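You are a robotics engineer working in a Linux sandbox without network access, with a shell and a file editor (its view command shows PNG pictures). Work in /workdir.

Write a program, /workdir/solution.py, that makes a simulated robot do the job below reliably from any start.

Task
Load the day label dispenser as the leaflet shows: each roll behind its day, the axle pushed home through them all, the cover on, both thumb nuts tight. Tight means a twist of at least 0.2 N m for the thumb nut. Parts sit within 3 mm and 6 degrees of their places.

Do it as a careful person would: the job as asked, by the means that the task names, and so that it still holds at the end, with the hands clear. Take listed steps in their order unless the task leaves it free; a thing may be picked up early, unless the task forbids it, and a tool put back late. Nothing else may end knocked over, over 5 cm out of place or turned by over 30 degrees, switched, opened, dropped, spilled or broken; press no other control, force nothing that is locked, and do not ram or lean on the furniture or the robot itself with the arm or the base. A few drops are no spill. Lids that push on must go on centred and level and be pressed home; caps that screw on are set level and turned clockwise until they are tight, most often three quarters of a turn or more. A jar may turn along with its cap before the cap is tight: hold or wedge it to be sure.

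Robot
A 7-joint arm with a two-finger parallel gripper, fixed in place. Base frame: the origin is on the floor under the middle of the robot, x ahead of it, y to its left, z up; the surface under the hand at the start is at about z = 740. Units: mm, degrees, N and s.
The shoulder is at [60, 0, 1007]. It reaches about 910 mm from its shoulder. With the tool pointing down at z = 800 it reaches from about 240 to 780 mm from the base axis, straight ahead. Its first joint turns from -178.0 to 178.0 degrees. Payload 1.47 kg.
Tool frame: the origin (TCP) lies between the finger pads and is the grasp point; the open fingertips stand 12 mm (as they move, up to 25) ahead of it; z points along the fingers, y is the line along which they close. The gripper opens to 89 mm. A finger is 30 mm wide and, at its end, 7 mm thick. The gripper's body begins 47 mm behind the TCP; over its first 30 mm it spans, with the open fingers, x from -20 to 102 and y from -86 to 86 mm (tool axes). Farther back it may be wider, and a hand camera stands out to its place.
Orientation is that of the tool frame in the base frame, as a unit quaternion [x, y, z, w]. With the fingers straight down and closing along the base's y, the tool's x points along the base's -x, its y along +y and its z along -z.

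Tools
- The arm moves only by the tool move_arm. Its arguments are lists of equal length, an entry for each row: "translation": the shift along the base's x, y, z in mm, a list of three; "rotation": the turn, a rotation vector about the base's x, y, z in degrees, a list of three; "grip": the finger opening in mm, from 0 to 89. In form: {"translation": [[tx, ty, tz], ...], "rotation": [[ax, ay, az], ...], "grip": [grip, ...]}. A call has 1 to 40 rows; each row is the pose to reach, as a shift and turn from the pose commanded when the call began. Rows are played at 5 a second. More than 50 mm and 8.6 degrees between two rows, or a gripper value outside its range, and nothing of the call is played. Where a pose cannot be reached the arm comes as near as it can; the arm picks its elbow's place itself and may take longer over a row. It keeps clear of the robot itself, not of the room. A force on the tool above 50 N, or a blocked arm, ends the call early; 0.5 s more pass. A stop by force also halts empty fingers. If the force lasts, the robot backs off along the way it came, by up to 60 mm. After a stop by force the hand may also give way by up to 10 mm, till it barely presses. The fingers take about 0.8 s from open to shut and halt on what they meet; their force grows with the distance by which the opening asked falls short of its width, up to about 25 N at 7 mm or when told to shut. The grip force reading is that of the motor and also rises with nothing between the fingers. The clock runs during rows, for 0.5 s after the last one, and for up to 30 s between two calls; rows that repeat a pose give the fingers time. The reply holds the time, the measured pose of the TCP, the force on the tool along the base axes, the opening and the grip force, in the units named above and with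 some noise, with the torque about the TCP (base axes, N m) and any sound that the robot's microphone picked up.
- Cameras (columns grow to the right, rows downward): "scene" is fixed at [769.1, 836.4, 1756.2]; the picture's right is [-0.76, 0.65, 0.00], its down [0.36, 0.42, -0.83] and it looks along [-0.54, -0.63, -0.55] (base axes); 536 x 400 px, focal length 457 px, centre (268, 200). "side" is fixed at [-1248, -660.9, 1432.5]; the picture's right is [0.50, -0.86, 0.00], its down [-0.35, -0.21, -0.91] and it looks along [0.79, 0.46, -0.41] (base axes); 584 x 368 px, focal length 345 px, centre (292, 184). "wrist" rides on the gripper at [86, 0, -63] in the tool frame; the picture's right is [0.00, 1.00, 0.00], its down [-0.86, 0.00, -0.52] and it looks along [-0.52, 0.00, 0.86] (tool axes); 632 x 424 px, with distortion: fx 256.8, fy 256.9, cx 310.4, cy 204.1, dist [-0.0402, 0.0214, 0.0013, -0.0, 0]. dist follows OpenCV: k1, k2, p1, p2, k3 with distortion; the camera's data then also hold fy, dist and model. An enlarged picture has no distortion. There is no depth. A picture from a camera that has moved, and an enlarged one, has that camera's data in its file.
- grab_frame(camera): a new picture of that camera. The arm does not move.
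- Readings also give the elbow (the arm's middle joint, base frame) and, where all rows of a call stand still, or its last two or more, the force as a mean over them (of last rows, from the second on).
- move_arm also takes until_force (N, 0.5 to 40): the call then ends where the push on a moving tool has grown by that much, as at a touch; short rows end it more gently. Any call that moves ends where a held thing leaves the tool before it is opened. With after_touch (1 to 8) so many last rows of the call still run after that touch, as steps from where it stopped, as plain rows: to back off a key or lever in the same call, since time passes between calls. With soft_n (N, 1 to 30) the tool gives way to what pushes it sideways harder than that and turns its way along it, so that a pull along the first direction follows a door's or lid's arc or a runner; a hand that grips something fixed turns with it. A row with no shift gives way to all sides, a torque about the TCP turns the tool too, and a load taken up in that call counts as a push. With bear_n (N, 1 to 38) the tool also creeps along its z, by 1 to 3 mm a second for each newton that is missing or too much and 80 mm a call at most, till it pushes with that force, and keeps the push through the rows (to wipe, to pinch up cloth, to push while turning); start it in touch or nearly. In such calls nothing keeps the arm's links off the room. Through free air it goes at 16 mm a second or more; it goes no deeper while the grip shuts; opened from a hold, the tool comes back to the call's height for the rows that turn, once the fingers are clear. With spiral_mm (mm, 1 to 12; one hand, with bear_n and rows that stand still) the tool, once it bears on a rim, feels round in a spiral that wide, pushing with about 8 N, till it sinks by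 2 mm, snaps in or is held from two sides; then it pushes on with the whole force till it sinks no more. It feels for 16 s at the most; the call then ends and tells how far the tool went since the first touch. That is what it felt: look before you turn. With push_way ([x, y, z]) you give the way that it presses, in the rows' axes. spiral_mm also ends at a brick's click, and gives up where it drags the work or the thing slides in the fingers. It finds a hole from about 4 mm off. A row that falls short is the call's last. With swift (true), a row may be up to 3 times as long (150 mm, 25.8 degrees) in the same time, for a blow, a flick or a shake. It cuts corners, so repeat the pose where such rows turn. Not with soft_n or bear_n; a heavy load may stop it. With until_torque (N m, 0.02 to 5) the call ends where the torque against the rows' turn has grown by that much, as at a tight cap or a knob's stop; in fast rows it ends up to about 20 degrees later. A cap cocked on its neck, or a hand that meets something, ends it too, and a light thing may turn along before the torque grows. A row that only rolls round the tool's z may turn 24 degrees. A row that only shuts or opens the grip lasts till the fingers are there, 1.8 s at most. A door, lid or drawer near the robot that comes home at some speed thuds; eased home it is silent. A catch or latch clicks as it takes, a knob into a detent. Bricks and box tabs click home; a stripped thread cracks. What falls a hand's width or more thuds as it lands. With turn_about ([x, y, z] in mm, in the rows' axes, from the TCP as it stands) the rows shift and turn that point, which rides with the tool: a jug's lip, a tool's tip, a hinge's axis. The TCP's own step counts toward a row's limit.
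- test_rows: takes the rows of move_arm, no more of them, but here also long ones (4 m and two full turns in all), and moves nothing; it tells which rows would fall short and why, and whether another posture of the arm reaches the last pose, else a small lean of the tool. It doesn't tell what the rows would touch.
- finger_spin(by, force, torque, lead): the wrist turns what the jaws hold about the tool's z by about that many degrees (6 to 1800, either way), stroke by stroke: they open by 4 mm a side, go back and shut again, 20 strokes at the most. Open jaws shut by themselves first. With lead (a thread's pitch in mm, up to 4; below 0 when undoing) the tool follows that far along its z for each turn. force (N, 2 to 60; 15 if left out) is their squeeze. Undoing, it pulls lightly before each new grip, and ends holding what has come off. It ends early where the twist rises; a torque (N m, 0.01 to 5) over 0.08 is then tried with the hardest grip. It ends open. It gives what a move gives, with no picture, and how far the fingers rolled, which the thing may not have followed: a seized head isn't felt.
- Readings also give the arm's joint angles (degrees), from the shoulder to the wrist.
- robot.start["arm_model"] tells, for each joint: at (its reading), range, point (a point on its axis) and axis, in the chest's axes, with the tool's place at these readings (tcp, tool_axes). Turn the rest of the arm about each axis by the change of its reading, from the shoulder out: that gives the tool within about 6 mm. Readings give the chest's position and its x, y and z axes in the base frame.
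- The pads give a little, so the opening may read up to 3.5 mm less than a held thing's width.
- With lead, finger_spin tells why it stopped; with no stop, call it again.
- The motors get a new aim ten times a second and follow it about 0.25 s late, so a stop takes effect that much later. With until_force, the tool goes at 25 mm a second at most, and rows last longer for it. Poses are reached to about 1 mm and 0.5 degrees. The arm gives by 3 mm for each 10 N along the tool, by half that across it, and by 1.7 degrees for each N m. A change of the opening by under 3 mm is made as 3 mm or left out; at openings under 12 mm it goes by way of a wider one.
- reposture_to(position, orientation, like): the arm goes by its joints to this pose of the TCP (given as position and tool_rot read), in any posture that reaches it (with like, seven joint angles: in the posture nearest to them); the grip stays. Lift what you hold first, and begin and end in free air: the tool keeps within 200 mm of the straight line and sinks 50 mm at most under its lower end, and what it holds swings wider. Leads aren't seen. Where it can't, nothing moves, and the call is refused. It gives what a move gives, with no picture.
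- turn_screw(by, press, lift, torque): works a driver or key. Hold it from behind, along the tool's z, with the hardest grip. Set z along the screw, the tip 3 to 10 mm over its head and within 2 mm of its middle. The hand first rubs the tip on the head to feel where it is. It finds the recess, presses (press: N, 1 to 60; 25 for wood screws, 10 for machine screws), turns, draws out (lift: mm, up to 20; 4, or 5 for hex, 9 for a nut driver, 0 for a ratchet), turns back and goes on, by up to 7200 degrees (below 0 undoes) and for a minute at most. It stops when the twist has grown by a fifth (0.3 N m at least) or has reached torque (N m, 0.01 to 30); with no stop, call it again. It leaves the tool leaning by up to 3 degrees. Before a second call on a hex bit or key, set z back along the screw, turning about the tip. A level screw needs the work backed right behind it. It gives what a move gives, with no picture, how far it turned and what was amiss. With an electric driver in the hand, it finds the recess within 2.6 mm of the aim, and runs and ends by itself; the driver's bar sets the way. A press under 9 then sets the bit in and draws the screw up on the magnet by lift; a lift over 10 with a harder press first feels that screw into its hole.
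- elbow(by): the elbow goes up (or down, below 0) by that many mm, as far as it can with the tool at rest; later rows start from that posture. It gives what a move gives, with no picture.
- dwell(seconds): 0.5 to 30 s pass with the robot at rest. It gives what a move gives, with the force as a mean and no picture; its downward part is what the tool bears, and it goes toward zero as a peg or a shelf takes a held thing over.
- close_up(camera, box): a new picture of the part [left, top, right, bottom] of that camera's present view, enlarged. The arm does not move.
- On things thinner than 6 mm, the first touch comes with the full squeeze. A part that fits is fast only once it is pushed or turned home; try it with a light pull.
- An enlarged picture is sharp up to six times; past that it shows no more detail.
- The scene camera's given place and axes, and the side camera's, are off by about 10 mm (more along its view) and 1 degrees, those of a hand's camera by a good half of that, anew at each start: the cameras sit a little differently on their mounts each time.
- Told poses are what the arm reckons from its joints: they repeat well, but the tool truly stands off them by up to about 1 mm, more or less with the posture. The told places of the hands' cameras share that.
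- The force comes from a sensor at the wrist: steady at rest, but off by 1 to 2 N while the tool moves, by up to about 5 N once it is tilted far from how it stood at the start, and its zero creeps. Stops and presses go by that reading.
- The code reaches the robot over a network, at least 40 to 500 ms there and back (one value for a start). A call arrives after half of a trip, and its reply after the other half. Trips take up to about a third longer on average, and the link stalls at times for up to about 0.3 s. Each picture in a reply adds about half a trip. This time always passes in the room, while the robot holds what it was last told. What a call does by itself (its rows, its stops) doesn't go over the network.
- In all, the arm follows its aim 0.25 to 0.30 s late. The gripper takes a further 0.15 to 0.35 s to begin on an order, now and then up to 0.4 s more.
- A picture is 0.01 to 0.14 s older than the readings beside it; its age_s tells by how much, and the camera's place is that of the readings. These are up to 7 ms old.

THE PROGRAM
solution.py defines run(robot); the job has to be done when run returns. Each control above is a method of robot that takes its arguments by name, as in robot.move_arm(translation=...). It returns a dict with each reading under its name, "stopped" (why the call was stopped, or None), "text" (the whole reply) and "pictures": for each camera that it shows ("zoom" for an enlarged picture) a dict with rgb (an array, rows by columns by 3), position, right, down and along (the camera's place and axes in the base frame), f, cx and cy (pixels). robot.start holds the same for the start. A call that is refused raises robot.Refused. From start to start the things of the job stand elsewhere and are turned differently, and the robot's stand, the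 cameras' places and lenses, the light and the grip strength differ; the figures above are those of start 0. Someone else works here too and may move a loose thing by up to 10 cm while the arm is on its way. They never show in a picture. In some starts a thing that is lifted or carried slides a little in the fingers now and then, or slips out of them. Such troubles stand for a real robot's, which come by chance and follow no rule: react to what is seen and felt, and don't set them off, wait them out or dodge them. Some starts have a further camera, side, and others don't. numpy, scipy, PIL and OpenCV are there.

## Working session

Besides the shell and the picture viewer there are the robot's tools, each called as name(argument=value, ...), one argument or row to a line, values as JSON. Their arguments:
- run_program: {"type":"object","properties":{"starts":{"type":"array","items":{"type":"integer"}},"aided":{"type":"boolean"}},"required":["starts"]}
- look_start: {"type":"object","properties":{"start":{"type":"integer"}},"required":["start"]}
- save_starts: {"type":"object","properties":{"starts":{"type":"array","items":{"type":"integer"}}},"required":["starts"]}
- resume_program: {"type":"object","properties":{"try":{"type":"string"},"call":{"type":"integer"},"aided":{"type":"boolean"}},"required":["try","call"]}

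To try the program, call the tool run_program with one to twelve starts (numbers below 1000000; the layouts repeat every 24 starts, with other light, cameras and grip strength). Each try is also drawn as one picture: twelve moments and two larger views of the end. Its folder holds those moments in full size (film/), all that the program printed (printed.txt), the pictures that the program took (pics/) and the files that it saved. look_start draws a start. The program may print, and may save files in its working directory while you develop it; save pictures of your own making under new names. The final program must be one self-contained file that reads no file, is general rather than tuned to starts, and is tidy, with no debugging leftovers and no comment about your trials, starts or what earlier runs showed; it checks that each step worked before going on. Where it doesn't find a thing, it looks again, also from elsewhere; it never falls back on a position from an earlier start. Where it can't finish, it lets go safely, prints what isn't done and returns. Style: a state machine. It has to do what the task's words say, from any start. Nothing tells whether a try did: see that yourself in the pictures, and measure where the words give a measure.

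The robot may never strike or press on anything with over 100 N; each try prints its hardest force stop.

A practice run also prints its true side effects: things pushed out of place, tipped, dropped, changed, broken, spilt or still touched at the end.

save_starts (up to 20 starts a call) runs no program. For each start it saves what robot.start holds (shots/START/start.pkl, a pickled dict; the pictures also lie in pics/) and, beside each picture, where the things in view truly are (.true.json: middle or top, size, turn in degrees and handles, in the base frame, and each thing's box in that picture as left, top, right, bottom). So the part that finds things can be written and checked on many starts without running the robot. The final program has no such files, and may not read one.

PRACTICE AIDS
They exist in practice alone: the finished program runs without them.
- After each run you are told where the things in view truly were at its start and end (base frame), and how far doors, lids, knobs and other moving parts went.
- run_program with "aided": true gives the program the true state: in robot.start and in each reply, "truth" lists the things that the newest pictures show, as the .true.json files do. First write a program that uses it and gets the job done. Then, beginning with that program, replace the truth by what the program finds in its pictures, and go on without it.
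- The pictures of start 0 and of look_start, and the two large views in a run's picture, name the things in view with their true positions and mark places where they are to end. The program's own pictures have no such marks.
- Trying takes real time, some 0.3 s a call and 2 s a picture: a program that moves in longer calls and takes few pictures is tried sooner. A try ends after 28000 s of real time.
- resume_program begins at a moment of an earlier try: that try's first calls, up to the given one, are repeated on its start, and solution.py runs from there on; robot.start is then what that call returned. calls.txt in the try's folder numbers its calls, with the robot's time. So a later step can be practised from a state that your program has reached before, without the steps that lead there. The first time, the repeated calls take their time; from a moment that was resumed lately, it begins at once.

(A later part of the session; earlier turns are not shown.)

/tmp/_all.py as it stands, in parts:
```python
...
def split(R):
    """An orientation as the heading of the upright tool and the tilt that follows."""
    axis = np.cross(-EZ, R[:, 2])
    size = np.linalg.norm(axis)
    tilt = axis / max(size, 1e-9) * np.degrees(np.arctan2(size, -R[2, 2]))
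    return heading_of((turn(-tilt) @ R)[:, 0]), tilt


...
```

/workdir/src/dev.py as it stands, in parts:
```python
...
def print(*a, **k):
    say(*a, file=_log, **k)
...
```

```bash
cd /workdir && sed -n '/STATE take MON nut/,/STATE take SUN nut/p' runs/058_start110/log.txt | cut -c1-200 | head -190; grep -E "STATE|MEASURE.*nut|FINAL" runs/058_start110/log.txt | tail -30 | cut -c1-200
```

```text
STATE take MON nut t=793
   [402 t=798.1] 16  p=[-321.6  114.7   93.5] F=[-1.1  0.3 -1.9] M=[-0.03 -0.15 -0.03] w=57.3 gf=0.0 j=[59, 9, -17, 133, 132, -2, -125]   
  MEASURE w0403 MON nut q 1.00 [-283.1  142.1    8.7] moved [-1.  -0.1  0.7] [-0.  0.  0.] h 13.4 z 90.0 err [-0.9  0.5  1. ] true yaw 168.0 tilt 0
  MEASURE w0403 MON nut q 1.00 [-283.   142.2    8. ] moved [0. 0. 0.] [-0.  0.  0.] h 14.7 z 90.0 err [-0.9  0.5  0.4] true yaw 168.0 tilt 0
   [404 t=800.0] 4  p=[-312.4  121.4   77.3] F=[-0.5  0.4 -1.3] M=[-0.02 -0.15 -0.03] w=39.2 gf=0.0 j=[61, 14, -19, 131, 135, 0, -127]   
   [405 t=803.4] 14 {'until_force': 5.0} p=[-286.2  139.3   31.8] F=[-0.6  0.2 -1.3] M=[-0.   -0.15 -0.02] w=39.2 gf=0.1 j=[62, 25, -22, 124, 138, 5, -127]   
   [406 t=805.5] 4  p=[-287.2  139.6   31.7] F=[-0.7  0.2 -1.3] M=[-0.   -0.16 -0.02] w=26.0 gf=25.7 j=[62, 25, -22, 124, 138, 5, -127]   
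   [407 t=808.6] 6 {'until_force': 15.0} p=[-286.8  139.8   92. ] F=[-0.6  0.2 -1.3] M=[-0.02 -0.13 -0.03] w=26.0 gf=25.8 j=[49, 15, -6, 127, 117, -4, -110]   
STATE fit_nut MON nut t=809
   SWIVEL 408 40 [21.1, 67.2, -26.6, 45.0, 33.8, 37.1, -13.4]
   [408 t=813.4] 17  p=[112.8  -1.7 139.9] F=[-0.8 -0.1 -1.3] M=[-0.02 -0.19  0.03] w=26.0 gf=25.7 j=[21, 67, -26, 45, 33, 37, -13]   
   [409 t=814.4] 2  p=[112.2  -0.4 140. ] F=[-0.8  0.  -1.2] M=[-0.03 -0.17  0.02] w=26.0 gf=25.7 j=[20, 67, -26, 44, 33, 38, -12]   
  MEASURE w0410 MON nut q 0.98 [116.3   1.2 115.8] moved [-0.2  0.8 -0.2] [ 0. -0. -0.] h -66.5 z 89.8 err [-1.5  0.8  0.1] true yaw 144.0 tilt 0
   [411 t=815.8] 2  p=[112.2  -0.3 140.1] F=[-0.8  0.  -1.2] M=[-0.03 -0.17  0.02] w=26.0 gf=25.5 j=[21, 67, -26, 44, 33, 38, -12]   
   [412 t=817.6] 6 {'until_force': 3.0} p=[112.5  -1.  126.9] F=[-0.9 -0.6 -0.6] M=[-0.05 -0.17  0.01] w=26.0 gf=26.2 j=[20, 68, -26, 44, 33, 36, -13]   
   [413 t=819.2] 8 {'until_force': 3.0} p=[112.9  -1.  126.8] F=[-0.8 -1.1 -0.1] M=[-0.05 -0.19  0.02] w=26.0 gf=26.4 j=[20, 68, -26, 44, 33, 36, -13] stopped in row 5: TOUCH  
   [414 t=820.5] 3  p=[112.6   0.  140.6] F=[-0.9  0.  -1.3] M=[-0.03 -0.19  0.02] w=26.0 gf=26.1 j=[20, 67, -26, 43, 33, 38, -12]   
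  MEASURE w0415 MON nut q 0.90 [116.8   1.3 116.3] moved [-0.1  0.5 -0.1] [ 0. -0. -0.] h -67.3 z 89.8 err [-1.   0.9 -0.4] true yaw 144.0 tilt 0
   [416 t=821.8] 2  p=[113.6  -0.5 140.3] F=[-0.8 -0.1 -1.3] M=[-0.02 -0.19  0.02] w=26.0 gf=25.4 j=[20, 68, -26, 42, 33, 38, -12]   
   [417 t=824.8] 6 {'until_force': 3.0} p=[114.   -0.2 127.8] F=[-0.9  0.  -0.1] M=[-0.02 -0.19  0.02] w=26.0 gf=26.0 j=[20, 69, -25, 42, 33, 37, -12] stopped in row 6: TOUCH  
   [418 t=825.9] 2 {'until_force': 3.0} p=[114.1  -0.2 127.8] F=[-0.9 -0.1  0.8] M=[-0.04 -0.2   0.01] w=26.0 gf=25.5 j=[20, 69, -25, 43, 33, 37, -12]   
   [419 t=827.5] 8 {'until_force': 3.0} p=[113.9  -0.1 127.8] F=[-1.1  0.   0.3] M=[-0.02 -0.18  0.02] w=26.0 gf=25.9 j=[20, 69, -25, 42, 33, 37, -12] stopped in row 5: TOUCH  
   [420 t=829.6] 3  p=[113.7  -0.3 140.9] F=[-0.9 -0.1 -1.2] M=[-0.01 -0.18  0.03] w=26.0 gf=25.7 j=[20, 67, -26, 42, 32, 38, -12]   
  MEASURE w0421 MON nut q 0.94 [117.7   1.1 116.7] moved [-0.3  0.5  0.1] [0. 0. 0.] h -103.3 z 89.8 err [-1.1  0.7  0. ] true yaw 144.0 tilt 0
   [422 t=831.0] 2  p=[113.9   0.9 140.9] F=[-0.9  0.  -1.2] M=[-0.03 -0.19  0.01] w=26.0 gf=26.0 j=[20, 68, -26, 42, 32, 38, -12]   
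   [423 t=832.9] 6 {'until_force': 3.0} p=[113.3   1.2 127.8] F=[-1.   0.1 -0.6] M=[-0.01 -0.2   0.02] w=26.0 gf=26.2 j=[20, 68, -25, 43, 32, 37, -12]   
   [424 t=834.3] 8 {'until_force': 3.0} p=[113.3   1.1 127.7] F=[-1.1  0.1 -0.1] M=[-0.02 -0.18  0.02] w=26.0 gf=25.9 j=[20, 68, -25, 43, 32, 37, -12] stopped in row 4: TOUCH  
   [425 t=835.6] 3  p=[113.3   0.9 140.5] F=[-0.9  0.1 -1.2] M=[-0.05 -0.19 -0.01] w=26.0 gf=25.7 j=[20, 67, -25, 43, 32, 38, -12]   
  MEASURE w0426 MON nut q 0.91 [117.7   2.3 116.1] moved [ 0.4  0.6 -0.2] [ 0. -0. -0.] h -71.4 z 89.8 err [-1.  -0.1 -0.6] true yaw 144.0 tilt 0
   [427 t=837.0] 2  p=[111.    1.3 140.4] F=[-0.9  0.1 -1.4] M=[-0.03 -0.2   0.02] w=26.0 gf=25.9 j=[20, 66, -25, 44, 32, 37, -12]   
   [428 t=840.0] 6 {'until_force': 3.0} p=[111.4   1.2 127.8] F=[-0.8 -0.1  0.1] M=[-0.01 -0.18  0.04] w=26.0 gf=26.2 j=[20, 67, -25, 45, 32, 36, -12] stopped in row 6: TOUCH  
   [429 t=840.9] 1 {'until_force': 3.0} p=[111.5   1.2 127.7] F=[-0.8 -0.1  0.7] M=[-0.03 -0.18  0.03] w=26.0 gf=25.7 j=[20, 67, -25, 45, 32, 36, -12]   
   [430 t=842.5] 8 {'until_force': 3.0} p=[111.5   1.3 127.8] F=[-1.   0.2  0.4] M=[-0.03 -0.18  0.02] w=26.0 gf=26.1 j=[20, 67, -25, 45, 32, 36, -12] stopped in row 5: TOUCH  
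   [431 t=844.6] 3  p=[111.1   1.  140.9] F=[-0.8 -0.1 -1.4] M=[-0.02 -0.19  0.03] w=26.0 gf=25.9 j=[20, 66, -25, 45, 32, 37, -12]   
  MEASURE w0432 MON nut q 0.89 [115.4   2.2 116.7] moved [-0.2  0.3  0.2] [ 0. -0. -0.] h -72.3 z 89.8 err [-1.4  0.8  0. ] true yaw 144.0 tilt 0
  MEASURE w0432 MON nut q 0.87 [115.1   2.1 115.5] moved [-0.5  0.2  8. ] [0. 0. 0.] h -70.7 z 89.8 err [-1.7  0.7 -1.1] true yaw 144.0 tilt 0
   [433 t=846.0] 2  p=[110.9   0.2 141.2] F=[-0.8  0.  -1.3] M=[-0.03 -0.18  0.01] w=26.0 gf=26.1 j=[20, 66, -25, 45, 32, 37, -12]   
   [434 t=847.9] 6 {'until_force': 3.0} p=[111.   -0.4 127.9] F=[-0.7  0.  -0.9] M=[-0.03 -0.19  0.01] w=26.0 gf=25.7 j=[20, 67, -24, 45, 32, 35, -13]   
   [435 t=849.4] 8 {'until_force': 3.0} p=[111.   -0.2 127.9] F=[-1.1  0.  -0.1] M=[-0.01 -0.18  0.03] w=26.0 gf=26.5 j=[20, 67, -24, 45, 32, 36, -12] stopped in row 5: TOUCH  
   [436 t=850.7] 3  p=[110.9  -0.4 140.3] F=[-0.7  0.  -1.2] M=[-0.03 -0.17  0.01] w=26.0 gf=25.8 j=[20, 66, -24, 45, 31, 37, -12]   
  MEASURE w0437 MON nut q 0.87 [115.1   0.9 116.1] moved [-0.2  0.4  0. ] [ 0. -0. -0.] h -72.8 z 89.8 err [-0.7  0.5 -0.5] true yaw 144.0 tilt 0
  MEASURE w0437 MON nut q 0.84 [114.7   0.7 114.7] moved [-0.6  0.2  7.6] [0. 0. 0.] h -70.8 z 89.8 err [-1.1  0.3 -2. ] true yaw 144.0 tilt 0
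   [438 t=852.1] 2  p=[111.6  -1.5 140.4] F=[-0.7  0.  -1.2] M=[-0.03 -0.16  0.02] w=26.0 gf=25.8 j=[20, 66, -24, 45, 31, 37, -12]   
   [439 t=854.0] 6 {'until_force': 3.0} p=[111.7  -1.5 126.8] F=[-0.3 -0.1 -0.9] M=[-0.04 -0.19  0.02] w=26.0 gf=25.9 j=[20, 67, -24, 45, 31, 35, -12]   
   [440 t=855.6] 8 {'until_force': 3.0} p=[112.6  -2.  121.8] F=[-1.1 -0.5 -0.7] M=[-0.07 -0.26  0.01] w=26.0 gf=25.5 j=[20, 68, -24, 45, 31, 35, -12] stopped in row 5: TOUCH  
   [441 t=856.5] 1  p=[112.6  -2.  121.9] F=[ 1.2 -0.3 -1.4] M=[-0.08 -0.36  0.01] w=26.0 gf=26.3 j=[20, 68, -24, 45, 31, 35, -12]   
CHECKPOINT tighten 441 856.5
STATE tighten MON nut t=856
   [442 t=858.4] 4  p=[111.6  -1.7 121.7] F=[-0.1 -0.1 -1.2] M=[-0.03 -0.19  0.02] w=38.4 gf=0.0 j=[20, 68, -24, 45, 31, 35, -12]   
   [443 t=859.9] 2 {'until_force': 10.0} p=[111.6  -1.8 142.5] F=[-0.8 -0.1 -1.2] M=[-0.02 -0.18  0.03] w=38.4 gf=0.0 j=[20, 66, -24, 45, 31, 37, -12]   
   SWIVEL 444 18 [3.7, 67.0, 1.9, 42.1, 40.6, 42.2, -64.9]
   [444 t=863.6] 15  p=[110.6  -5.9 141.6] F=[-0.8  0.8 -1.4] M=[-0.02 -0.17 -0.07] w=38.4 gf=0.0 j=[3, 67, 1, 42, 40, 42, -64]   
   [445 t=865.7] 7 {'until_force': 5.0} p=[110.6  -6.  121.1] F=[-0.6  0.8 -1.1] M=[-0.03 -0.13 -0.06] w=38.4 gf=0.0 j=[3, 68, 2, 42, 40, 40, -66]   
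   [446 t=867.8] 4  p=[111.6  -7.2 121.6] F=[ 0.9 -0.  -1.3] M=[-0.05 -0.22 -0.11] w=26.5 gf=25.9 j=[3, 68, 2, 41, 40, 40, -66]   
   SWIVEL 447 72 [35.4, 79.1, -57.2, 43.2, 30.1, 38.1, 40.2]
   [447 t=870.3] 9 {'until_torque': 0.15} p=[109.6   2.8 121.5] F=[ 0.9 -1.4 -1. ] M=[-0.04 -0.3   0.15] w=26.5 gf=26.2 j=[35, 79, -57, 43, 30, 38, 40]   
   [448 t=872.2] 4  p=[108.8   4.9 121.3] F=[-0.7 -0.7 -1.1] M=[-0.06 -0.24  0.11] w=38.4 gf=0.1 j=[35, 79, -57, 43, 30, 38, 40]   
   SWIVEL 449 15 [3.3, 68.2, 3.3, 43.2, 41.0, 39.8, -66.7]
   [449 t=875.0] 11  p=[110.3  -6.  121.7] F=[-1.   1.1 -1.3] M=[-0.02 -0.19 -0.1 ] w=38.4 gf=0.1 j=[3, 68, 3, 43, 41, 39, -66]   
   [450 t=876.9] 4  p=[111.3  -7.3 121.7] F=[ 1.  -0.1 -1.4] M=[-0.06 -0.25 -0.13] w=26.7 gf=26.0 j=[3, 68, 3, 43, 41, 39, -66]   
   SWIVEL 451 70 [35.9, 79.1, -57.3, 44.2, 29.9, 37.1, 40.3]
   [451 t=879.9] 9 {'until_torque': 0.15} p=[109.6   2.8 121.7] F=[-0.7 -0.6 -1. ] M=[-0.08 -0.24  0.14] w=26.7 gf=26.0 j=[35, 79, -57, 44, 29, 37, 40] stopped in row 9: the torque grew by the amount 
   [452 t=882.0] 4  p=[109.6   2.9 121.7] F=[-1.2 -0.4 -1.3] M=[-0.06 -0.25  0.13] w=38.8 gf=0.0 j=[35, 79, -57, 44, 29, 37, 40]   
   SWIVEL 453 8 [1.4, 67.9, 8.3, 44.3, 35.6, 38.1, -65.3]
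   [453 t=884.9] 11  p=[110.2  -6.6 121. ] F=[-0.8  1.1 -1.5] M=[ 0.01 -0.19 -0.07] w=38.8 gf=0.1 j=[1, 67, 8, 44, 35, 38, -65]   
   [454 t=887.0] 4  p=[110.6  -7.7 121.1] F=[ 0.4 -0.2 -1.5] M=[-0.05 -0.21 -0.11] w=26.5 gf=25.8 j=[1, 68, 8, 44, 35, 38, -65]   
   [455 t=888.2] 3  p=[109.9  -6.2 120.9] F=[ 1.2 -1.4 -1.4] M=[ 0.02 -0.23 -0.07] w=26.5 gf=25.3 j=[4, 62, 4, 54, 37, 26, -57]   
   [456 t=889.5] 3  p=[109.1  -4.8 121.1] F=[ 1.1 -1.5 -1.6] M=[ 0.01 -0.26 -0.06] w=26.5 gf=26.3 j=[10, 60, -1, 59, 37, 19, -45]   
   [457 t=890.8] 3  p=[108.4  -3.4 121.1] F=[-2.  -2.2 -0.9] M=[ 0.02 -0.25 -0.01] w=26.5 gf=26.0 j=[17, 60, -10, 61, 36, 14, -31]   
   SWIVEL 458 33 [25.5, 63.2, -23.9, 61.8, 34.9, 14.9, -12.7]
   [458 t=892.1] 3  p=[108.2  -1.5 121.1] F=[-2.2 -3.  -0.8] M=[-0.   -0.27  0.03] w=26.5 gf=25.2 j=[25, 63, -23, 61, 34, 14, -12]   
   [459 t=893.4] 3  p=[108.3   0.1 121.1] F=[-2.1 -3.  -0.9] M=[-0.01 -0.26  0.06] w=26.5 gf=25.8 j=[32, 67, -36, 59, 33, 18, 6]   
   SWIVEL 460 56 [36.1, 72.6, -47.5, 54.6, 30.5, 26.1, 24.3]
   [460 t=894.7] 3  p=[108.6   1.6 121. ] F=[ 1.3 -2.9 -1.4] M=[-0.04 -0.3   0.1 ] w=26.5 gf=25.9 j=[36, 72, -47, 54, 30, 26, 24]   
   [461 t=896.0] 3  p=[109.1   3.3 120.9] F=[ 0.9 -2.6 -1.2] M=[-0.05 -0.29  0.13] w=26.5 gf=25.9 j=[35, 78, -55, 43, 27, 37, 41]   
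   [462 t=897.8] 4  p=[108.7   3.7 121. ] F=[-0.8 -1.  -1.4] M=[-0.06 -0.28  0.13] w=38.4 gf=0.1 j=[35, 78, -55, 44, 27, 37, 41]   
   SWIVEL 463 10 [2.0, 68.0, 6.9, 44.0, 36.8, 38.5, -65.4]
   [463 t=900.7] 11  p=[110.3  -6.3 120.8] F=[-0.8  1.1 -1.5] M=[-0.02 -0.17 -0.08] w=38.4 gf=0.0 j=[2, 68, 6, 44, 36, 38, -65]   
   [464 t=902.6] 4  p=[111.   -7.4 121.1] F=[ 0.8 -0.2 -1.4] M=[-0.04 -0.21 -0.12] w=26.5 gf=25.6 j=[2, 68, 6, 43, 36, 38, -65]   
   [465 t=903.9] 3  p=[109.9  -6.2 121. ] F=[ 0.7 -1.3 -1.7] M=[-0.03 -0.26 -0.06] w=26.5 gf=25.4 j=[5, 62, 4, 54, 38, 27, -58]   
   [466 t=905.2] 3  p=[109.1  -4.5 120.8] F=[ 1.2 -1.6 -1.6] M=[-0.06 -0.29 -0.08] w=26.5 gf=25.8 j=[10, 60, -2, 59, 38, 19, -46]   
   [467 t=906.5] 3  p=[108.5  -3.1 120.9] F=[ 1.6 -1.5 -1.6] M=[-0.01 -0.27 -0.04] w=26.5 gf=26.1 j=[17, 61, -12, 61, 37, 15, -31]   
   SWIVEL 468 33 [25.8, 63.3, -24.4, 61.8, 36.0, 15.0, -13.1]
   [468 t=907.8] 3  p=[108.3  -1.5 120.8] F=[ 1.2 -2.  -1.6] M=[-0.04 -0.35  0.01] w=26.5 gf=25.1 j=[25, 63, -24, 61, 36, 15, -13]   
   [469 t=909.0] 3  p=[108.2   0.2 120.7] F=[ 1.3 -2.1 -1.6] M=[-0.07 -0.35  0.06] w=26.5 gf=26.1 j=[32, 67, -37, 59, 34, 18, 6]   
   SWIVEL 470 58 [36.3, 73.1, -48.3, 54.4, 31.3, 26.4, 24.3]
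   [470 t=910.3] 3  p=[108.6   1.5 120.9] F=[-1.7 -2.3 -1.2] M=[-0.1  -0.28  0.04] w=26.5 gf=26.1 j=[36, 73, -48, 54, 31, 26, 24]   
   [471 t=911.6] 3  p=[109.2   3.2 120.9] F=[ 1.2 -2.6 -1. ] M=[-0.08 -0.27  0.12] w=26.5 gf=26.2 j=[35, 78, -56, 43, 27, 37, 41]   
   [472 t=913.5] 4  p=[108.6   4.4 120.8] F=[-0.8 -0.8 -1.3] M=[-0.05 -0.24  0.13] w=38.4 gf=0.1 j=[35, 78, -56, 43, 27, 37, 41]   
   SWIVEL 473 12 [2.1, 68.5, 6.4, 43.0, 37.0, 39.3, -65.1]
   [473 t=916.4] 11  p=[110.6  -6.2 120.8] F=[-0.9  1.2 -1.4] M=[-0.03 -0.18 -0.09] w=38.4 gf=0.1 j=[2, 68, 6, 43, 37, 39, -65]   
   [474 t=918.5] 4  p=[111.3  -7.2 121.1] F=[ 1.  -0.1 -1.6] M=[-0.03 -0.22 -0.1 ] w=26.7 gf=25.9 j=[2, 68, 6, 42, 36, 39, -65]   
   [475 t=919.7] 3  p=[110.   -6.2 121. ] F=[ 1.3 -1.2 -1.5] M=[-0.01 -0.26 -0.07] w=26.7 gf=25.5 j=[5, 63, 3, 53, 38, 27, -57]   
   [476 t=921.0] 3  p=[109.3  -4.4 120.7] F=[ 1.2 -1.2 -1.5] M=[-0.   -0.24 -0.06] w=26.7 gf=26.4 j=[11, 61, -2, 59, 38, 19, -46]   
   [477 t=922.3] 3  p=[108.8  -3.3 120.7] F=[ 1.4 -1.4 -1.5] M=[-0.01 -0.27 -0.03] w=26.7 gf=25.7 j=[17, 61, -12, 61, 37, 15, -31]   
   SWIVEL 478 34 [25.9, 63.4, -24.5, 61.7, 36.4, 14.9, -13.5]
   [478 t=923.6] 3  p=[108.5  -1.5 120.7] F=[ 1.5 -1.8 -1.6] M=[-0.01 -0.31  0.01] w=26.7 gf=26.2 j=[25, 63, -24, 61, 36, 14, -13]   
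   [479 t=924.9] 3  p=[108.4   0.  120.7] F=[ 1.2 -2.1 -1.6] M=[-0.01 -0.3   0.05] w=26.7 gf=25.7 j=[32, 67, -37, 59, 34, 18, 5]   
   SWIVEL 480 56 [36.5, 72.9, -48.1, 55.0, 31.9, 25.5, 23.7]
   [480 t=926.2] 3  p=[108.7   1.6 120.7] F=[ 1.7 -2.  -1.4] M=[-0.04 -0.3   0.1 ] w=26.7 gf=25.8 j=[36, 72, -48, 55, 31, 25, 23]   
   [481 t=927.4] 3  p=[109.4   2.7 120.7] F=[ 1.9 -1.8 -1.2] M=[-0.07 -0.33  0.13] w=26.7 gf=25.4 j=[35, 78, -56, 44, 28, 36, 41]   
   [482 t=929.3] 4  p=[108.6   4.3 120.8] F=[-0.7 -0.6 -1.4] M=[-0.06 -0.25  0.12] w=38.8 gf=0.0 j=[35, 78, -56, 44, 28, 36, 41]   
   SWIVEL 483 12 [2.2, 68.2, 6.3, 43.7, 37.6, 38.7, -65.6]
   [483 t=932.2] 11  p=[110.7  -6.6 120.6] F=[-0.7  1.1 -1.4] M=[-0.03 -0.17 -0.09] w=38.8 gf=0.1 j=[2, 68, 6, 43, 37, 38, -65]   
   [484 t=934.3] 4  p=[111.   -7.5 120.5] F=[ 0.4 -0.3 -1.4] M=[-0.02 -0.2  -0.1 ] w=26.5 gf=25.5 j=[2, 68, 6, 43, 37, 38, -65]   
   [485 t=935.6] 3  p=[109.9  -6.  120.6] F=[ 1.3 -1.6 -1.3] M=[-0.03 -0.22 -0.1 ] w=26.5 gf=25.4 j=[5, 63, 3, 54, 39, 27, -58]   
   [486 t=936.9] 3  p=[109.2  -4.8 120.5] F=[ 1.1 -1.5 -1.7] M=[-0.01 -0.29 -0.06] w=26.5 gf=25.9 j=[10, 61, -2, 59, 39, 19, -47]   
   [487 t=938.1] 3  p=[108.8  -3.1 120.4] F=[ 0.9 -2.  -1.5] M=[-0.01 -0.33 -0.04] w=26.5 gf=25.9 j=[18, 61, -12, 61, 38, 15, -31]   
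   SWIVEL 488 34 [26.2, 63.6, -24.9, 61.8, 36.8, 14.8, -13.5]
   [488 t=939.4] 3  p=[108.4  -1.5 120.4] F=[ 1.1 -1.9 -1.5] M=[ 0.01 -0.31  0.03] w=26.5 gf=25.8 j=[26, 63, -24, 61, 36, 14, -13]   
   [489 t=940.7] 3  p=[108.4  -0.1 120.3] F=[ 1.4 -2.3 -1.2] M=[-0.05 -0.32  0.06] w=26.5 gf=26.0 j=[32, 67, -37, 59, 34, 18, 5]   
   SWIVEL 490 58 [36.6, 73.1, -48.5, 54.8, 32.1, 25.8, 24.0]
   [490 t=942.0] 3  p=[108.7   1.3 120.2] F=[ 1.8 -2.  -1.3] M=[-0.08 -0.33  0.09] w=26.5 gf=26.0 j=[36, 73, -48, 54, 32, 25, 24]   
   [491 t=943.3] 3  p=[109.3   2.8 120.3] F=[ 1.9 -1.6 -1.2] M=[-0.12 -0.31  0.11] w=26.5 gf=26.2 j=[35, 78, -56, 44, 28, 37, 41]   
   [492 t=945.4] 4  p=[108.6   4.3 120.4] F=[-0.4 -0.7 -1.4] M=[-0.08 -0.25  0.1 ] w=38.4 gf=0.1 j=[35, 78, -56, 43, 28, 37, 41]   
   SWIVEL 493 13 [2.5, 68.1, 5.7, 43.7, 38.2, 38.9, -66.0]
   [493 t=948.3] 11  p=[110.6  -6.4 120. ] F=[-0.8  1.1 -1.5] M=[-0.01 -0.18 -0.08] w=38.4 gf=0.1 j=[2, 68, 5, 43, 38, 38, -66]   
   [494 t=950.1] 4  p=[110.9  -7.2 120.5] F=[ 0.7 -0.  -1.4] M=[-0.06 -0.23 -0.14] w=26.7 gf=25.7 j=[2, 68, 5, 43, 38, 38, -66]   
   [495 t=951.5] 3  p=[110.   -6.2 120.5] F=[ 1.8 -1.4 -1.4] M=[-0.   -0.19 -0.09] w=26.7 gf=25.9 j=[6, 63, 2, 54, 40, 27, -58]   
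   [496 t=952.8] 3  p=[109.4  -4.6 120.5] F=[ 1.3 -1.1 -1.5] M=[-0.02 -0.23 -0.11] w=26.7 gf=25.8 j=[11, 61, -3, 59, 40, 19, -47]   
   [497 t=954.1] 3  p=[108.8  -3.  120.5] F=[ 1.5 -1.8 -1.3] M=[-0.03 -0.26 -0.03] w=26.7 gf=26.0 j=[18, 61, -12, 61, 39, 15, -32]   
   SWIVEL 498 35 [26.3, 63.7, -25.3, 61.5, 37.2, 15.2, -13.7]
   [498 t=955.4] 3  p=[108.5  -1.6 120.4] F=[ 1.7 -1.6 -1.5] M=[-0.04 -0.26 -0.02] w=26.5 gf=26.3 j=[26, 63, -25, 61, 37, 15, -13]   
   [499 t=956.7] 3  p=[108.3   0.  120.4] F=[ 1.9 -1.8 -1.4] M=[-0.06 -0.3   0.06] w=26.5 gf=25.7 j=[33, 67, -37, 59, 35, 18, 5]   
   SWIVEL 500 58 [36.6, 73.2, -48.6, 54.6, 32.4, 26.1, 23.7]
   [500 t=957.9] 3  p=[108.9   1.5 120.1] F=[ 1.8 -1.7 -1.3] M=[-0.13 -0.3   0.06] w=26.5 gf=26.7 j=[36, 73, -48, 54, 32, 26, 23]   
   [501 t=959.2] 3  p=[109.2   3.1 120.3] F=[ 1.9 -1.4 -1. ] M=[-0.  -0.3  0.1] w=26.5 gf=25.8 j=[35, 78, -56, 44, 29, 36, 40]   
   [502 t=961.1] 4  p=[108.8   4.2 120.4] F=[-0.6 -0.6 -1.3] M=[-0.09 -0.25  0.1 ] w=38.4 gf=0.1 j=[36, 78, -56, 44, 29, 36, 40]   
   SWIVEL 503 13 [2.4, 68.0, 5.8, 43.9, 38.2, 38.7, -66.0]
   [503 t=964.0] 11  p=[110.5  -6.7 120.2] F=[-0.8  1.3 -1.5] M=[-0.04 -0.17 -0.1 ] w=38.4 gf=0.1 j=[2, 68, 5, 43, 38, 38, -66]   
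   [504 t=966.1] 4  p=[110.9  -7.3 119.8] F=[ 0.7  0.  -1.5] M=[-0.06 -0.19 -0.12] w=26.7 gf=25.6 j=[2, 68, 5, 43, 38, 38, -66]   
   [505 t=967.4] 3  p=[109.9  -6.2 119.8] F=[ 1.5 -1.  -1.3] M=[-0.01 -0.21 -0.11] w=26.7 gf=25.3 j=[6, 63, 2, 54, 39, 27, -58]   
   [506 t=968.7] 3  p=[109.   -4.9 119.9] F=[ 1.3 -2.  -1.4] M=[ 0.01 -0.3  -0.08] w=26.7 gf=26.1 j=[11, 61, -3, 59, 40, 19, -47]   
   [507 t=970.0] 3  p=[108.6  -3.4 120. ] F=[ 0.9 -2.  -1.5] M=[-0.07 -0.27 -0.06] w=26.7 gf=26.1 j=[18, 61, -12, 61, 38, 15, -32]   
   SWIVEL 508 34 [26.1, 63.6, -24.9, 61.7, 37.2, 15.0, -14.1]
   [508 t=971.2] 3  p=[108.3  -1.6 119.8] F=[ 0.8 -1.6 -1.5] M=[-0.06 -0.31  0.  ] w=26.7 gf=26.0 j=[26, 63, -24, 61, 37, 15, -14]   
   [509 t=972.5] 3  p=[108.1   0.1 119.7] F=[ 1.2 -2.1 -1.1] M=[-0.08 -0.3   0.04] w=26.7 gf=25.5 j=[33, 68, -37, 59, 35, 18, 5]   
   SWIVEL 510 58 [36.7, 73.3, -48.7, 54.8, 32.4, 25.9, 23.5]
   [510 t=973.8] 3  p=[108.5   1.4 119.8] F=[ 1.9 -1.8 -1.2] M=[-0.08 -0.31  0.09] w=26.7 gf=25.8 j=[36, 73, -48, 54, 32, 25, 23]   
   [511 t=975.1] 3  p=[109.1   2.9 119.7] F=[ 2.2 -1.7 -1. ] M=[-0.06 -0.33  0.14] w=26.7 gf=26.6 j=[35, 79, -56, 44, 28, 37, 41]   
   [512 t=977.2] 4  p=[108.5   4.3 119.9] F=[-0.6 -0.7 -1.3] M=[-0.09 -0.3   0.12] w=38.8 gf=0.0 j=[36, 78, -56, 44, 28, 37, 41]   
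   SWIVEL 513 12 [2.3, 68.4, 6.1, 43.4, 38.3, 39.0, -66.2]
   [513 t=980.1] 11  p=[111.   -5.9 119.9] F=[-0.7  1.4 -1.4] M=[-0.02 -0.18 -0.1 ] w=38.8 gf=0.1 j=[2, 68, 6, 43, 38, 39, -66]   
   [514 t=982.0] 4  p=[111.4  -7.2 119.8] F=[ 0.8 -0.3 -1.4] M=[-0.03 -0.2  -0.1 ] w=26.5 gf=26.1 j=[2, 68, 6, 43, 38, 38, -66]   
   [515 t=983.2] 3  p=[110.4  -6.  119.8] F=[ 1.9 -1.2 -1.6] M=[ 0.01 -0.27 -0.08] w=26.5 gf=26.5 j=[5, 63, 2, 53, 39, 27, -58]   
   [516 t=984.5] 3  p=[109.5  -4.6 119.7] F=[ 1.  -1.1 -1.6] M=[-0.05 -0.29 -0.04] w=26.5 gf=26.1 j=[11, 61, -3, 59, 39, 19, -47]   
   [517 t=985.8] 3  p=[108.9  -3.  119.8] F=[ 1.3 -1.7 -1.5] M=[-0.09 -0.3  -0.04] w=26.5 gf=26.1 j=[18, 61, -12, 61, 38, 15, -32]   
   SWIVEL 518 34 [26.1, 63.7, -25.0, 61.5, 37.1, 14.9, -14.1]
   [518 t=987.1] 3  p=[108.9  -1.5 119.6] F=[ 1.4 -1.5 -1.7] M=[-0.11 -0.33  0.02] w=26.5 gf=25.5 j=[26, 63, -25, 61, 37, 14, -14]   
   [519 t=988.4] 3  p=[108.7   0.1 119.7] F=[ 2.1 -1.3 -1.2] M=[-0.32 -0.24  0.01] w=26.5 gf=26.0 j=[33, 68, -38, 59, 35, 18, 5]   
   SWIVEL 520 58 [36.4, 73.4, -48.7, 54.2, 32.2, 26.3, 23.8]
   [520 t=989.7] 3  p=[109.1   1.5 119.9] F=[ 1.7 -2.  -1. ] M=[-0.1  -0.29  0.08] w=26.5 gf=25.5 j=[36, 73, -48, 54, 32, 26, 23]   
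   [521 t=991.0] 3  p=[109.7   2.7 119.6] F=[ 1.5 -1.6 -1.1] M=[-0.09 -0.33  0.12] w=26.5 gf=25.9 j=[35, 79, -56, 44, 28, 37, 40]   
   [522 t=992.8] 4  p=[108.4   4.2 119.4] F=[-0.6 -0.5 -1.5] M=[-0.09 -0.28  0.12] w=38.4 gf=0.0 j=[35, 78, -56, 44, 28, 37, 41]   
   SWIVEL 523 12 [2.2, 68.4, 6.2, 43.2, 37.6, 39.2, -65.6]
   [523 t=995.7] 11  p=[110.6  -6.  119.8] F=[-0.8  1.3 -1.5] M=[-0.03 -0.18 -0.09] w=38.4 gf=0.1 j=[2, 68, 6, 43, 37, 39, -65]   
   [524 t=997.8] 4  p=[111.3  -7.6 120. ] F=[ 1.   0.  -1.6] M=[-0.06 -0.23 -0.11] w=26.7 gf=25.8 j=[2, 68, 6, 43, 37, 39, -65]   
   [525 t=999.1] 3  p=[110.1  -6.1 120. ] F=[ 1.5 -1.2 -1.6] M=[-0.01 -0.23 -0.11] w=26.7 gf=26.0 j=[5, 63, 3, 53, 39, 27, -58]   
   [526 t=1000.4] 3  p=[109.5  -4.8 119.8] F=[ 0.9 -1.3 -1.7] M=[-0.02 -0.27 -0.06] w=26.7 gf=25.6 j=[10, 61, -2, 59, 39, 19, -47]   
   [527 t=1001.7] 3  p=[108.7  -3.2 119.8] F=[ 1.6 -1.5 -1.7] M=[-0.03 -0.27 -0.04] w=26.7 gf=26.1 j=[18, 61, -12, 61, 38, 15, -32]   
   SWIVEL 528 34 [26.1, 63.6, -24.8, 61.7, 37.0, 14.9, -13.7]
   [528 t=1003.0] 3  p=[108.4  -1.6 120. ] F=[ 1.3 -1.6 -1.6] M=[-0.08 -0.32  0.02] w=26.7 gf=26.3 j=[26, 63, -24, 61, 37, 14, -13]   
   [529 t=1004.2] 3  p=[108.3   0.1 119.7] F=[ 1.7 -2.1 -1.3] M=[-0.06 -0.31  0.05] w=26.5 gf=25.7 j=[33, 68, -37, 59, 34, 18, 5]   
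   SWIVEL 530 58 [36.7, 73.4, -48.8, 54.7, 32.1, 25.9, 24.3]
   [530 t=1005.5] 3  p=[108.5   1.7 119.9] F=[ 1.5 -1.8 -1.2] M=[-0.11 -0.3   0.07] w=26.5 gf=25.7 j=[36, 73, -48, 54, 32, 25, 24]   
   [531 t=1006.8] 3  p=[109.    3.2 119.7] F=[ 1.2 -1.6 -0.8] M=[-0.07 -0.33  0.12] w=26.5 gf=25.4 j=[35, 78, -56, 44, 28, 37, 40]   
   [532 t=1008.7] 4  p=[108.4   4.3 119.8] F=[-0.6 -0.5 -1.4] M=[-0.09 -0.26  0.09] w=38.4 gf=0.0 j=[36, 78, -56, 44, 28, 37, 40]   
   SWIVEL 533 14 [2.8, 68.2, 4.9, 43.6, 39.4, 39.0, -66.5]
   [533 t=1011.6] 11  p=[110.6  -5.6 119.9] F=[-0.6  1.2 -1.5] M=[-0.02 -0.17 -0.09] w=38.4 gf=0.0 j=[2, 68, 4, 43, 39, 39, -66]   
   [534 t=1013.7] 4  p=[111.4  -7.  119.6] F=[ 1.2  0.  -1.6] M=[-0.06 -0.22 -0.13] w=26.7 gf=26.5 j=[2, 68, 4, 43, 39, 38, -66]   
   [535 t=1015.0] 3  p=[110.5  -5.8 119.8] F=[ 1.4 -0.8 -1.6] M=[-0.11 -0.34 -0.09] w=26.7 gf=26.5 j=[6, 63, 1, 53, 40, 28, -58]   
   [536 t=1016.2] 3  p=[109.5  -4.5 119.6] F=[ 2.4 -1.6 -1.7] M=[ 0.03 -0.25 -0.06] w=26.7 gf=26.4 j=[11, 61, -4, 59, 41, 19, -47]   
   [537 t=1017.5] 3  p=[108.9  -3.  119.9] F=[ 1.4 -1.9 -1.6] M=[-0.   -0.25 -0.02] w=26.7 gf=26.1 j=[18, 61, -13, 61, 39, 15, -32]   
   SWIVEL 538 36 [26.6, 64.0, -25.8, 61.3, 38.0, 15.3, -14.1]
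   [538 t=1018.8] 3  p=[108.9  -1.4 119.8] F=[ 1.3 -2.  -1.6] M=[-0.04 -0.33  0.03] w=26.7 gf=25.6 j=[26, 64, -25, 61, 38, 15, -14]   
   [539 t=1020.1] 3  p=[108.8   0.  119.6] F=[ 1.6 -2.2 -1.3] M=[ 0.02 -0.31  0.01] w=26.7 gf=25.6 j=[33, 68, -38, 59, 35, 18, 4]   
   SWIVEL 540 59 [36.6, 73.7, -49.3, 54.2, 32.9, 26.5, 23.7]
   [540 t=1021.4] 3  p=[109.1   1.5 119.8] F=[ 1.5 -2.1 -1.4] M=[-0.08 -0.29  0.07] w=26.7 gf=26.2 j=[36, 73, -49, 54, 32, 26, 23]   
   [541 t=1022.7] 3  p=[109.6   2.7 119.9] F=[ 1.8 -2.1 -1.4] M=[-0.05 -0.32  0.13] w=26.7 gf=25.8 j=[35, 79, -57, 44, 29, 37, 40]   
   [542 t=1024.6] 4  p=[108.5   4.5 119.3] F=[-0.4 -0.6 -1.4] M=[-0.1  -0.24  0.1 ] w=38.8 gf=0.0 j=[36, 79, -57, 44, 29, 37, 40]   
   SWIVEL 543 13 [2.7, 68.2, 5.2, 43.7, 39.2, 38.9, -66.3]
   [543 t=1027.4] 11  p=[110.5  -5.7 119.6] F=[-0.8  1.3 -1.5] M=[-0.01 -0.15 -0.07] w=38.8 gf=0.1 j=[2, 68, 5, 43, 39, 38, -66]   
   [544 t=1029.3] 4  p=[111.3  -7.2 119.2] F=[ 0.9 -0.3 -1.5] M=[-0.11 -0.22 -0.12] w=26.5 gf=25.7 j=[2, 68, 5, 43, 39, 38, -66]   
   [545 t=1030.6] 3  p=[110.2  -5.9 119.4] F=[ 1.2 -1.2 -1.5] M=[-0.13 -0.35 -0.07] w=26.5 gf=25.9 j=[6, 63, 1, 53, 40, 27, -58]   
   [546 t=1031.9] 3  p=[109.3  -4.5 119.3] F=[ 1.1 -1.5 -1.6] M=[-0.   -0.25 -0.06] w=26.5 gf=25.6 j=[11, 61, -4, 59, 40, 19, -47]   
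   [547 t=1033.2] 3  p=[108.9  -3.2 119.2] F=[ 1.2 -2.  -1.6] M=[-0.07 -0.31 -0.04] w=26.5 gf=25.9 j=[18, 61, -12, 61, 39, 15, -33]   
   SWIVEL 548 35 [26.6, 64.0, -25.9, 61.4, 37.8, 15.2, -13.7]
   [548 t=1034.5] 3  p=[108.6  -1.7 119.2] F=[ 1.9 -2.  -1.7] M=[-0.07 -0.32 -0.02] w=26.5 gf=25.8 j=[26, 64, -25, 61, 37, 15, -13]   
   [549 t=1035.8] 3  p=[108.5   0.  119.3] F=[ 1.8 -1.8 -1.7] M=[-0.11 -0.3   0.05] w=26.5 gf=25.7 j=[33, 68, -38, 59, 35, 19, 5]   
   SWIVEL 550 59 [36.7, 73.6, -49.1, 54.4, 32.9, 26.2, 23.6]
  MEASURE w0403 MON nut q 1.00 [-283.1  142.1    8.7] moved [-1.  -0.1  0.7] [-0.  0.  0.] h 13.4 z 90.0 err [-0.9  0.5  1. ] true yaw 168.0 tilt 0
  MEASURE w0403 MON nut q 1.00 [-283.   142.2    8. ] moved [0. 0. 0.] [-0.  0.  0.] h 14.7 z 90.0 err [-0.9  0.5  0.4] true yaw 168.0 tilt 0
STATE fit_nut MON nut t=809
  MEASURE w0410 MON nut q 0.98 [116.3   1.2 115.8] moved [-0.2  0.8 -0.2] [ 0. -0. -0.] h -66.5 z 89.8 err [-1.5  0.8  0.1] true yaw 144.0 tilt 0
  MEASURE w0415 MON nut q 0.90 [116.8   1.3 116.3] moved [-0.1  0.5 -0.1] [ 0. -0. -0.] h -67.3 z 89.8 err [-1.   0.9 -0.4] true yaw 144.0 tilt 0
  MEASURE w0421 MON nut q 0.94 [117.7   1.1 116.7] moved [-0.3  0.5  0.1] [0. 0. 0.] h -103.3 z 89.8 err [-1.1  0.7  0. ] true yaw 144.0 tilt 0
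  MEASURE w0426 MON nut q 0.91 [117.7   2.3 116.1] moved [ 0.4  0.6 -0.2] [ 0. -0. -0.] h -71.4 z 89.8 err [-1.  -0.1 -0.6] true yaw 144.0 tilt 0
  MEASURE w0432 MON nut q 0.89 [115.4   2.2 116.7] moved [-0.2  0.3  0.2] [ 0. -0. -0.] h -72.3 z 89.8 err [-1.4  0.8  0. ] true yaw 144.0 tilt 0
  MEASURE w0432 MON nut q 0.87 [115.1   2.1 115.5] moved [-0.5  0.2  8. ] [0. 0. 0.] h -70.7 z 89.8 err [-1.7  0.7 -1.1] true yaw 144.0 tilt 0
  MEASURE w0437 MON nut q 0.87 [115.1   0.9 116.1] moved [-0.2  0.4  0. ] [ 0. -0. -0.] h -72.8 z 89.8 err [-0.7  0.5 -0.5] true yaw 144.0 tilt 0
  MEASURE w0437 MON nut q 0.84 [114.7   0.7 114.7] moved [-0.6  0.2  7.6] [0. 0. 0.] h -70.8 z 89.8 err [-1.1  0.3 -2. ] true yaw 144.0 tilt 0
STATE tighten MON nut t=856
STATE check MON nut t=1127
  MEASURE w0606 MON nut q 0.99 [116.9  -0.4  93.8] moved [-0.1 -0.4  1.8] [ 0.  0. -0.] h -83.9 z 90.0 err [-0.9  0.2 -0.9] true yaw 30.0 tilt 0
STATE choose MON nut t=1130
STATE take SUN nut t=1131
  MEASURE w0609 SUN nut q 0.98 [-230.8  110.7    8.6] moved [0.2 0.6 0.6] [-0. -0.  0.] h 91.1 z 90.0 err [-0.7  1.1  1. ] true yaw -178.0 tilt 0
  MEASURE w0609 SUN nut q 0.98 [-231.1  110.5    8. ] moved [-0. -0.  0.] [-0.  0. -0.] h 83.5 z 90.0 err [-0.9  0.9  0.4] true yaw -178.0 tilt 0
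STATE fit_nut SUN nut t=1146
  MEASURE w0616 SUN nut q 0.94 [-117.8    0.6  116. ] moved [-0.8  0.3  0.1] [ 0. -0.  0.] h 105.9 z 89.9 err [-0.5  0.   0.3] true yaw 167.0 tilt 0
STATE tighten SUN nut t=1155
STATE check SUN nut t=1364
  MEASURE w0684 SUN nut q 1.00 [-117.2   -0.2   91.5] moved [-0.2 -0.2 -0.5] [-0. -0.  0.] h 163.2 z 90.0 err [-0.9  0.3 -0.2] true yaw 135.0 tilt 0
STATE choose SUN nut t=1366
STATE inspect None t=1366
  MEASURE w0688 MON nut q 1.00 [116.9  -0.2  94. ] moved [-0.1 -0.2  2. ] [ 0. -0.  0.] h -92.0 z 90.0 err [-0.8  0.4 -0.7] true yaw 30.0 tilt 0
  MEASURE w0690 SUN nut q 1.00 [-117.2   -0.    91.6] moved [-0.2 -0.  -0.4] [ 0. -0.  0.] h -169.3 z 90.0 err [-0.9  0.4 -0.1] true yaw 135.0 tilt 0
STATE choose SUN nut t=1379
STATE finish None t=1379
FINAL rolls [2.  1.  1.5] axle [-0.5  0.  -2.5] cover [ 1.  -0.  -1.5]
```

```bash
cd /workdir && python3 - <<'E'
import glob,re,collections,numpy as np
Z=[]
for d in sorted(glob.glob('/workdir/runs/0[45][0-9]_*')):
    try: L=open(d+'/log.txt').read().split('\n')
    except: continue
    st='';part='';first=collections.defaultdict(list);last=collections.defaultdict(list);zs=[];prev=None
    for l in L:
        if l.startswith('STATE'): st=l.split()[1]; part=l.split()[2]
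        m=re.match(r'  MEASURE (w\d+) (\w+) nut q ([\d.]+) \[(.*?)\].*?err \[(.*?)\]',l)
        if m and st in('check','inspect'):
            z=float(m.group(4).split()[2]); e=float(m.group(5).split()[2]); zs.append((z,round(z-e,1))); Z.append((z,z-e))
        m=re.match(r'   \[\d+ t=.*?\] (\d+) .*M=\[(.*?)\] w=([\d.]+)',l)
        if m and st=='tighten' and float(m.group(3))>33:
            (last if m.group(1)=='4' else first)[part].append(float(m.group(2).split()[2]))
    if first: print(d.split('/')[-1],{p:round(np.median(last[p])-np.median(first[p]),2) for p in first if last[p]},[z for z,_ in zs])
Z=np.array(Z); print(np.percentile(Z[:,0],[0,5,50,95,98,100]))
E
```

```text
040_start2 {'MON': np.float64(0.04)} []
042_start10 {'MON': np.float64(0.01), 'SUN': np.float64(0.0)} []
042_start16 {'MON': np.float64(0.0)} []
042_start3 {'MON': np.float64(0.03)} []
048_start53 {'MON': np.float64(0.0), 'SUN': np.float64(0.0)} [91.6, 91.5, 91.6, 91.6]
048_start75 {'MON': np.float64(0.0), 'SUN': np.float64(0.0)} [92.0, 92.0, 91.5, 91.9]
048_start77 {'MON': np.float64(0.0), 'SUN': np.float64(0.0)} [91.7, 91.5, 91.6, 91.3]
048_start79 {'MON': np.float64(0.0), 'SUN': np.float64(0.0)} [91.5, 92.3, 91.8, 92.0]
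048_start82 {'MON': np.float64(-0.0), 'SUN': np.float64(0.0)} [91.1, 91.1, 91.2, 91.2]
048_start84 {'MON': np.float64(-0.01), 'SUN': np.float64(0.0)} [91.4, 91.6, 91.3, 91.7]
048_start88 {'MON': np.float64(0.0), 'SUN': np.float64(0.0)} [91.5, 91.7, 91.6, 91.5]
048_start89 {'MON': np.float64(0.0), 'SUN': np.float64(0.0)} [91.4, 91.7, 91.6, 91.9]
048_start90 {'MON': np.float64(0.0), 'SUN': np.float64(0.0)} [91.5, 91.0, 91.1, 91.4]
048_start94 {'MON': np.float64(0.0), 'SUN': np.float64(0.01)} [91.4, 91.9, 91.5, 91.7]
048_start95 {'MON': np.float64(0.0), 'SUN': np.float64(0.0)} [91.4, 91.8, 91.7, 91.7]
049_start10 {'MON': np.float64(0.0), 'SUN': np.float64(0.01)} []
049_start20 {'MON': np.float64(0.03), 'SUN': np.float64(0.01)} []
049_start3 {'MON': np.float64(-0.01), 'SUN': np.float64(0.0)} []
049_start5 {'MON': np.float64(0.01)} []
054_start41 {'MON': np.float64(0.0), 'SUN': np.float64(0.0)} [91.8, 92.5, 91.9, 92.3]
055_start0 {'MON': np.float64(0.0), 'SUN': np.float64(0.0)} [92.1, 92.6, 92.3, 92.3]
055_start10 {'MON': np.float64(0.0), 'SUN': np.float64(0.0)} [91.5, 91.3, 91.3, 91.5]
055_start13 {'MON': np.float64(0.02), 'SUN': np.float64(0.01)} [91.5, 91.5, 91.7, 91.6]
055_start14 {'MON': np.float64(-0.01), 'SUN': np.float64(0.0)} [91.8, 91.2, 91.4, 91.5]
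055_start15 {'MON': np.float64(0.0), 'SUN': np.float64(0.0)} [92.9, 92.9, 93.0, 92.9]
055_start17 {'MON': np.float64(0.0), 'SUN': np.float64(0.0)} [91.6, 92.1, 91.4, 91.8]
055_start20 {'MON': np.float64(-0.13), 'SUN': np.float64(0.0)} [91.9, 91.8, 91.9, 92.2]
055_start23 {'MON': np.float64(0.01), 'SUN': np.float64(0.0)} [92.1, 91.7, 92.3, 92.0]
055_start4 {'MON': np.float64(-0.01), 'SUN': np.float64(0.0)} [91.4, 91.5, 91.4, 91.5]
055_start5 {'MON': np.float64(0.0), 'SUN': np.float64(0.0)} [91.2, 91.3, 91.7, 91.4]
055_start6 {'MON': np.float64(-0.04), 'SUN': np.float64(0.0)} [91.8, 91.5, 91.9, 91.5]
056_start19 {'MON': np.float64(-0.1), 'SUN': np.float64(0.0)} [92.2, 91.6, 92.3, 91.7]
058_start110 {'MON': np.float64(0.2), 'SUN': np.float64(0.0)} [93.8, 91.5, 94.0, 91.6]
[91.    91.2   91.6   92.9   93.016 94.   ]
```

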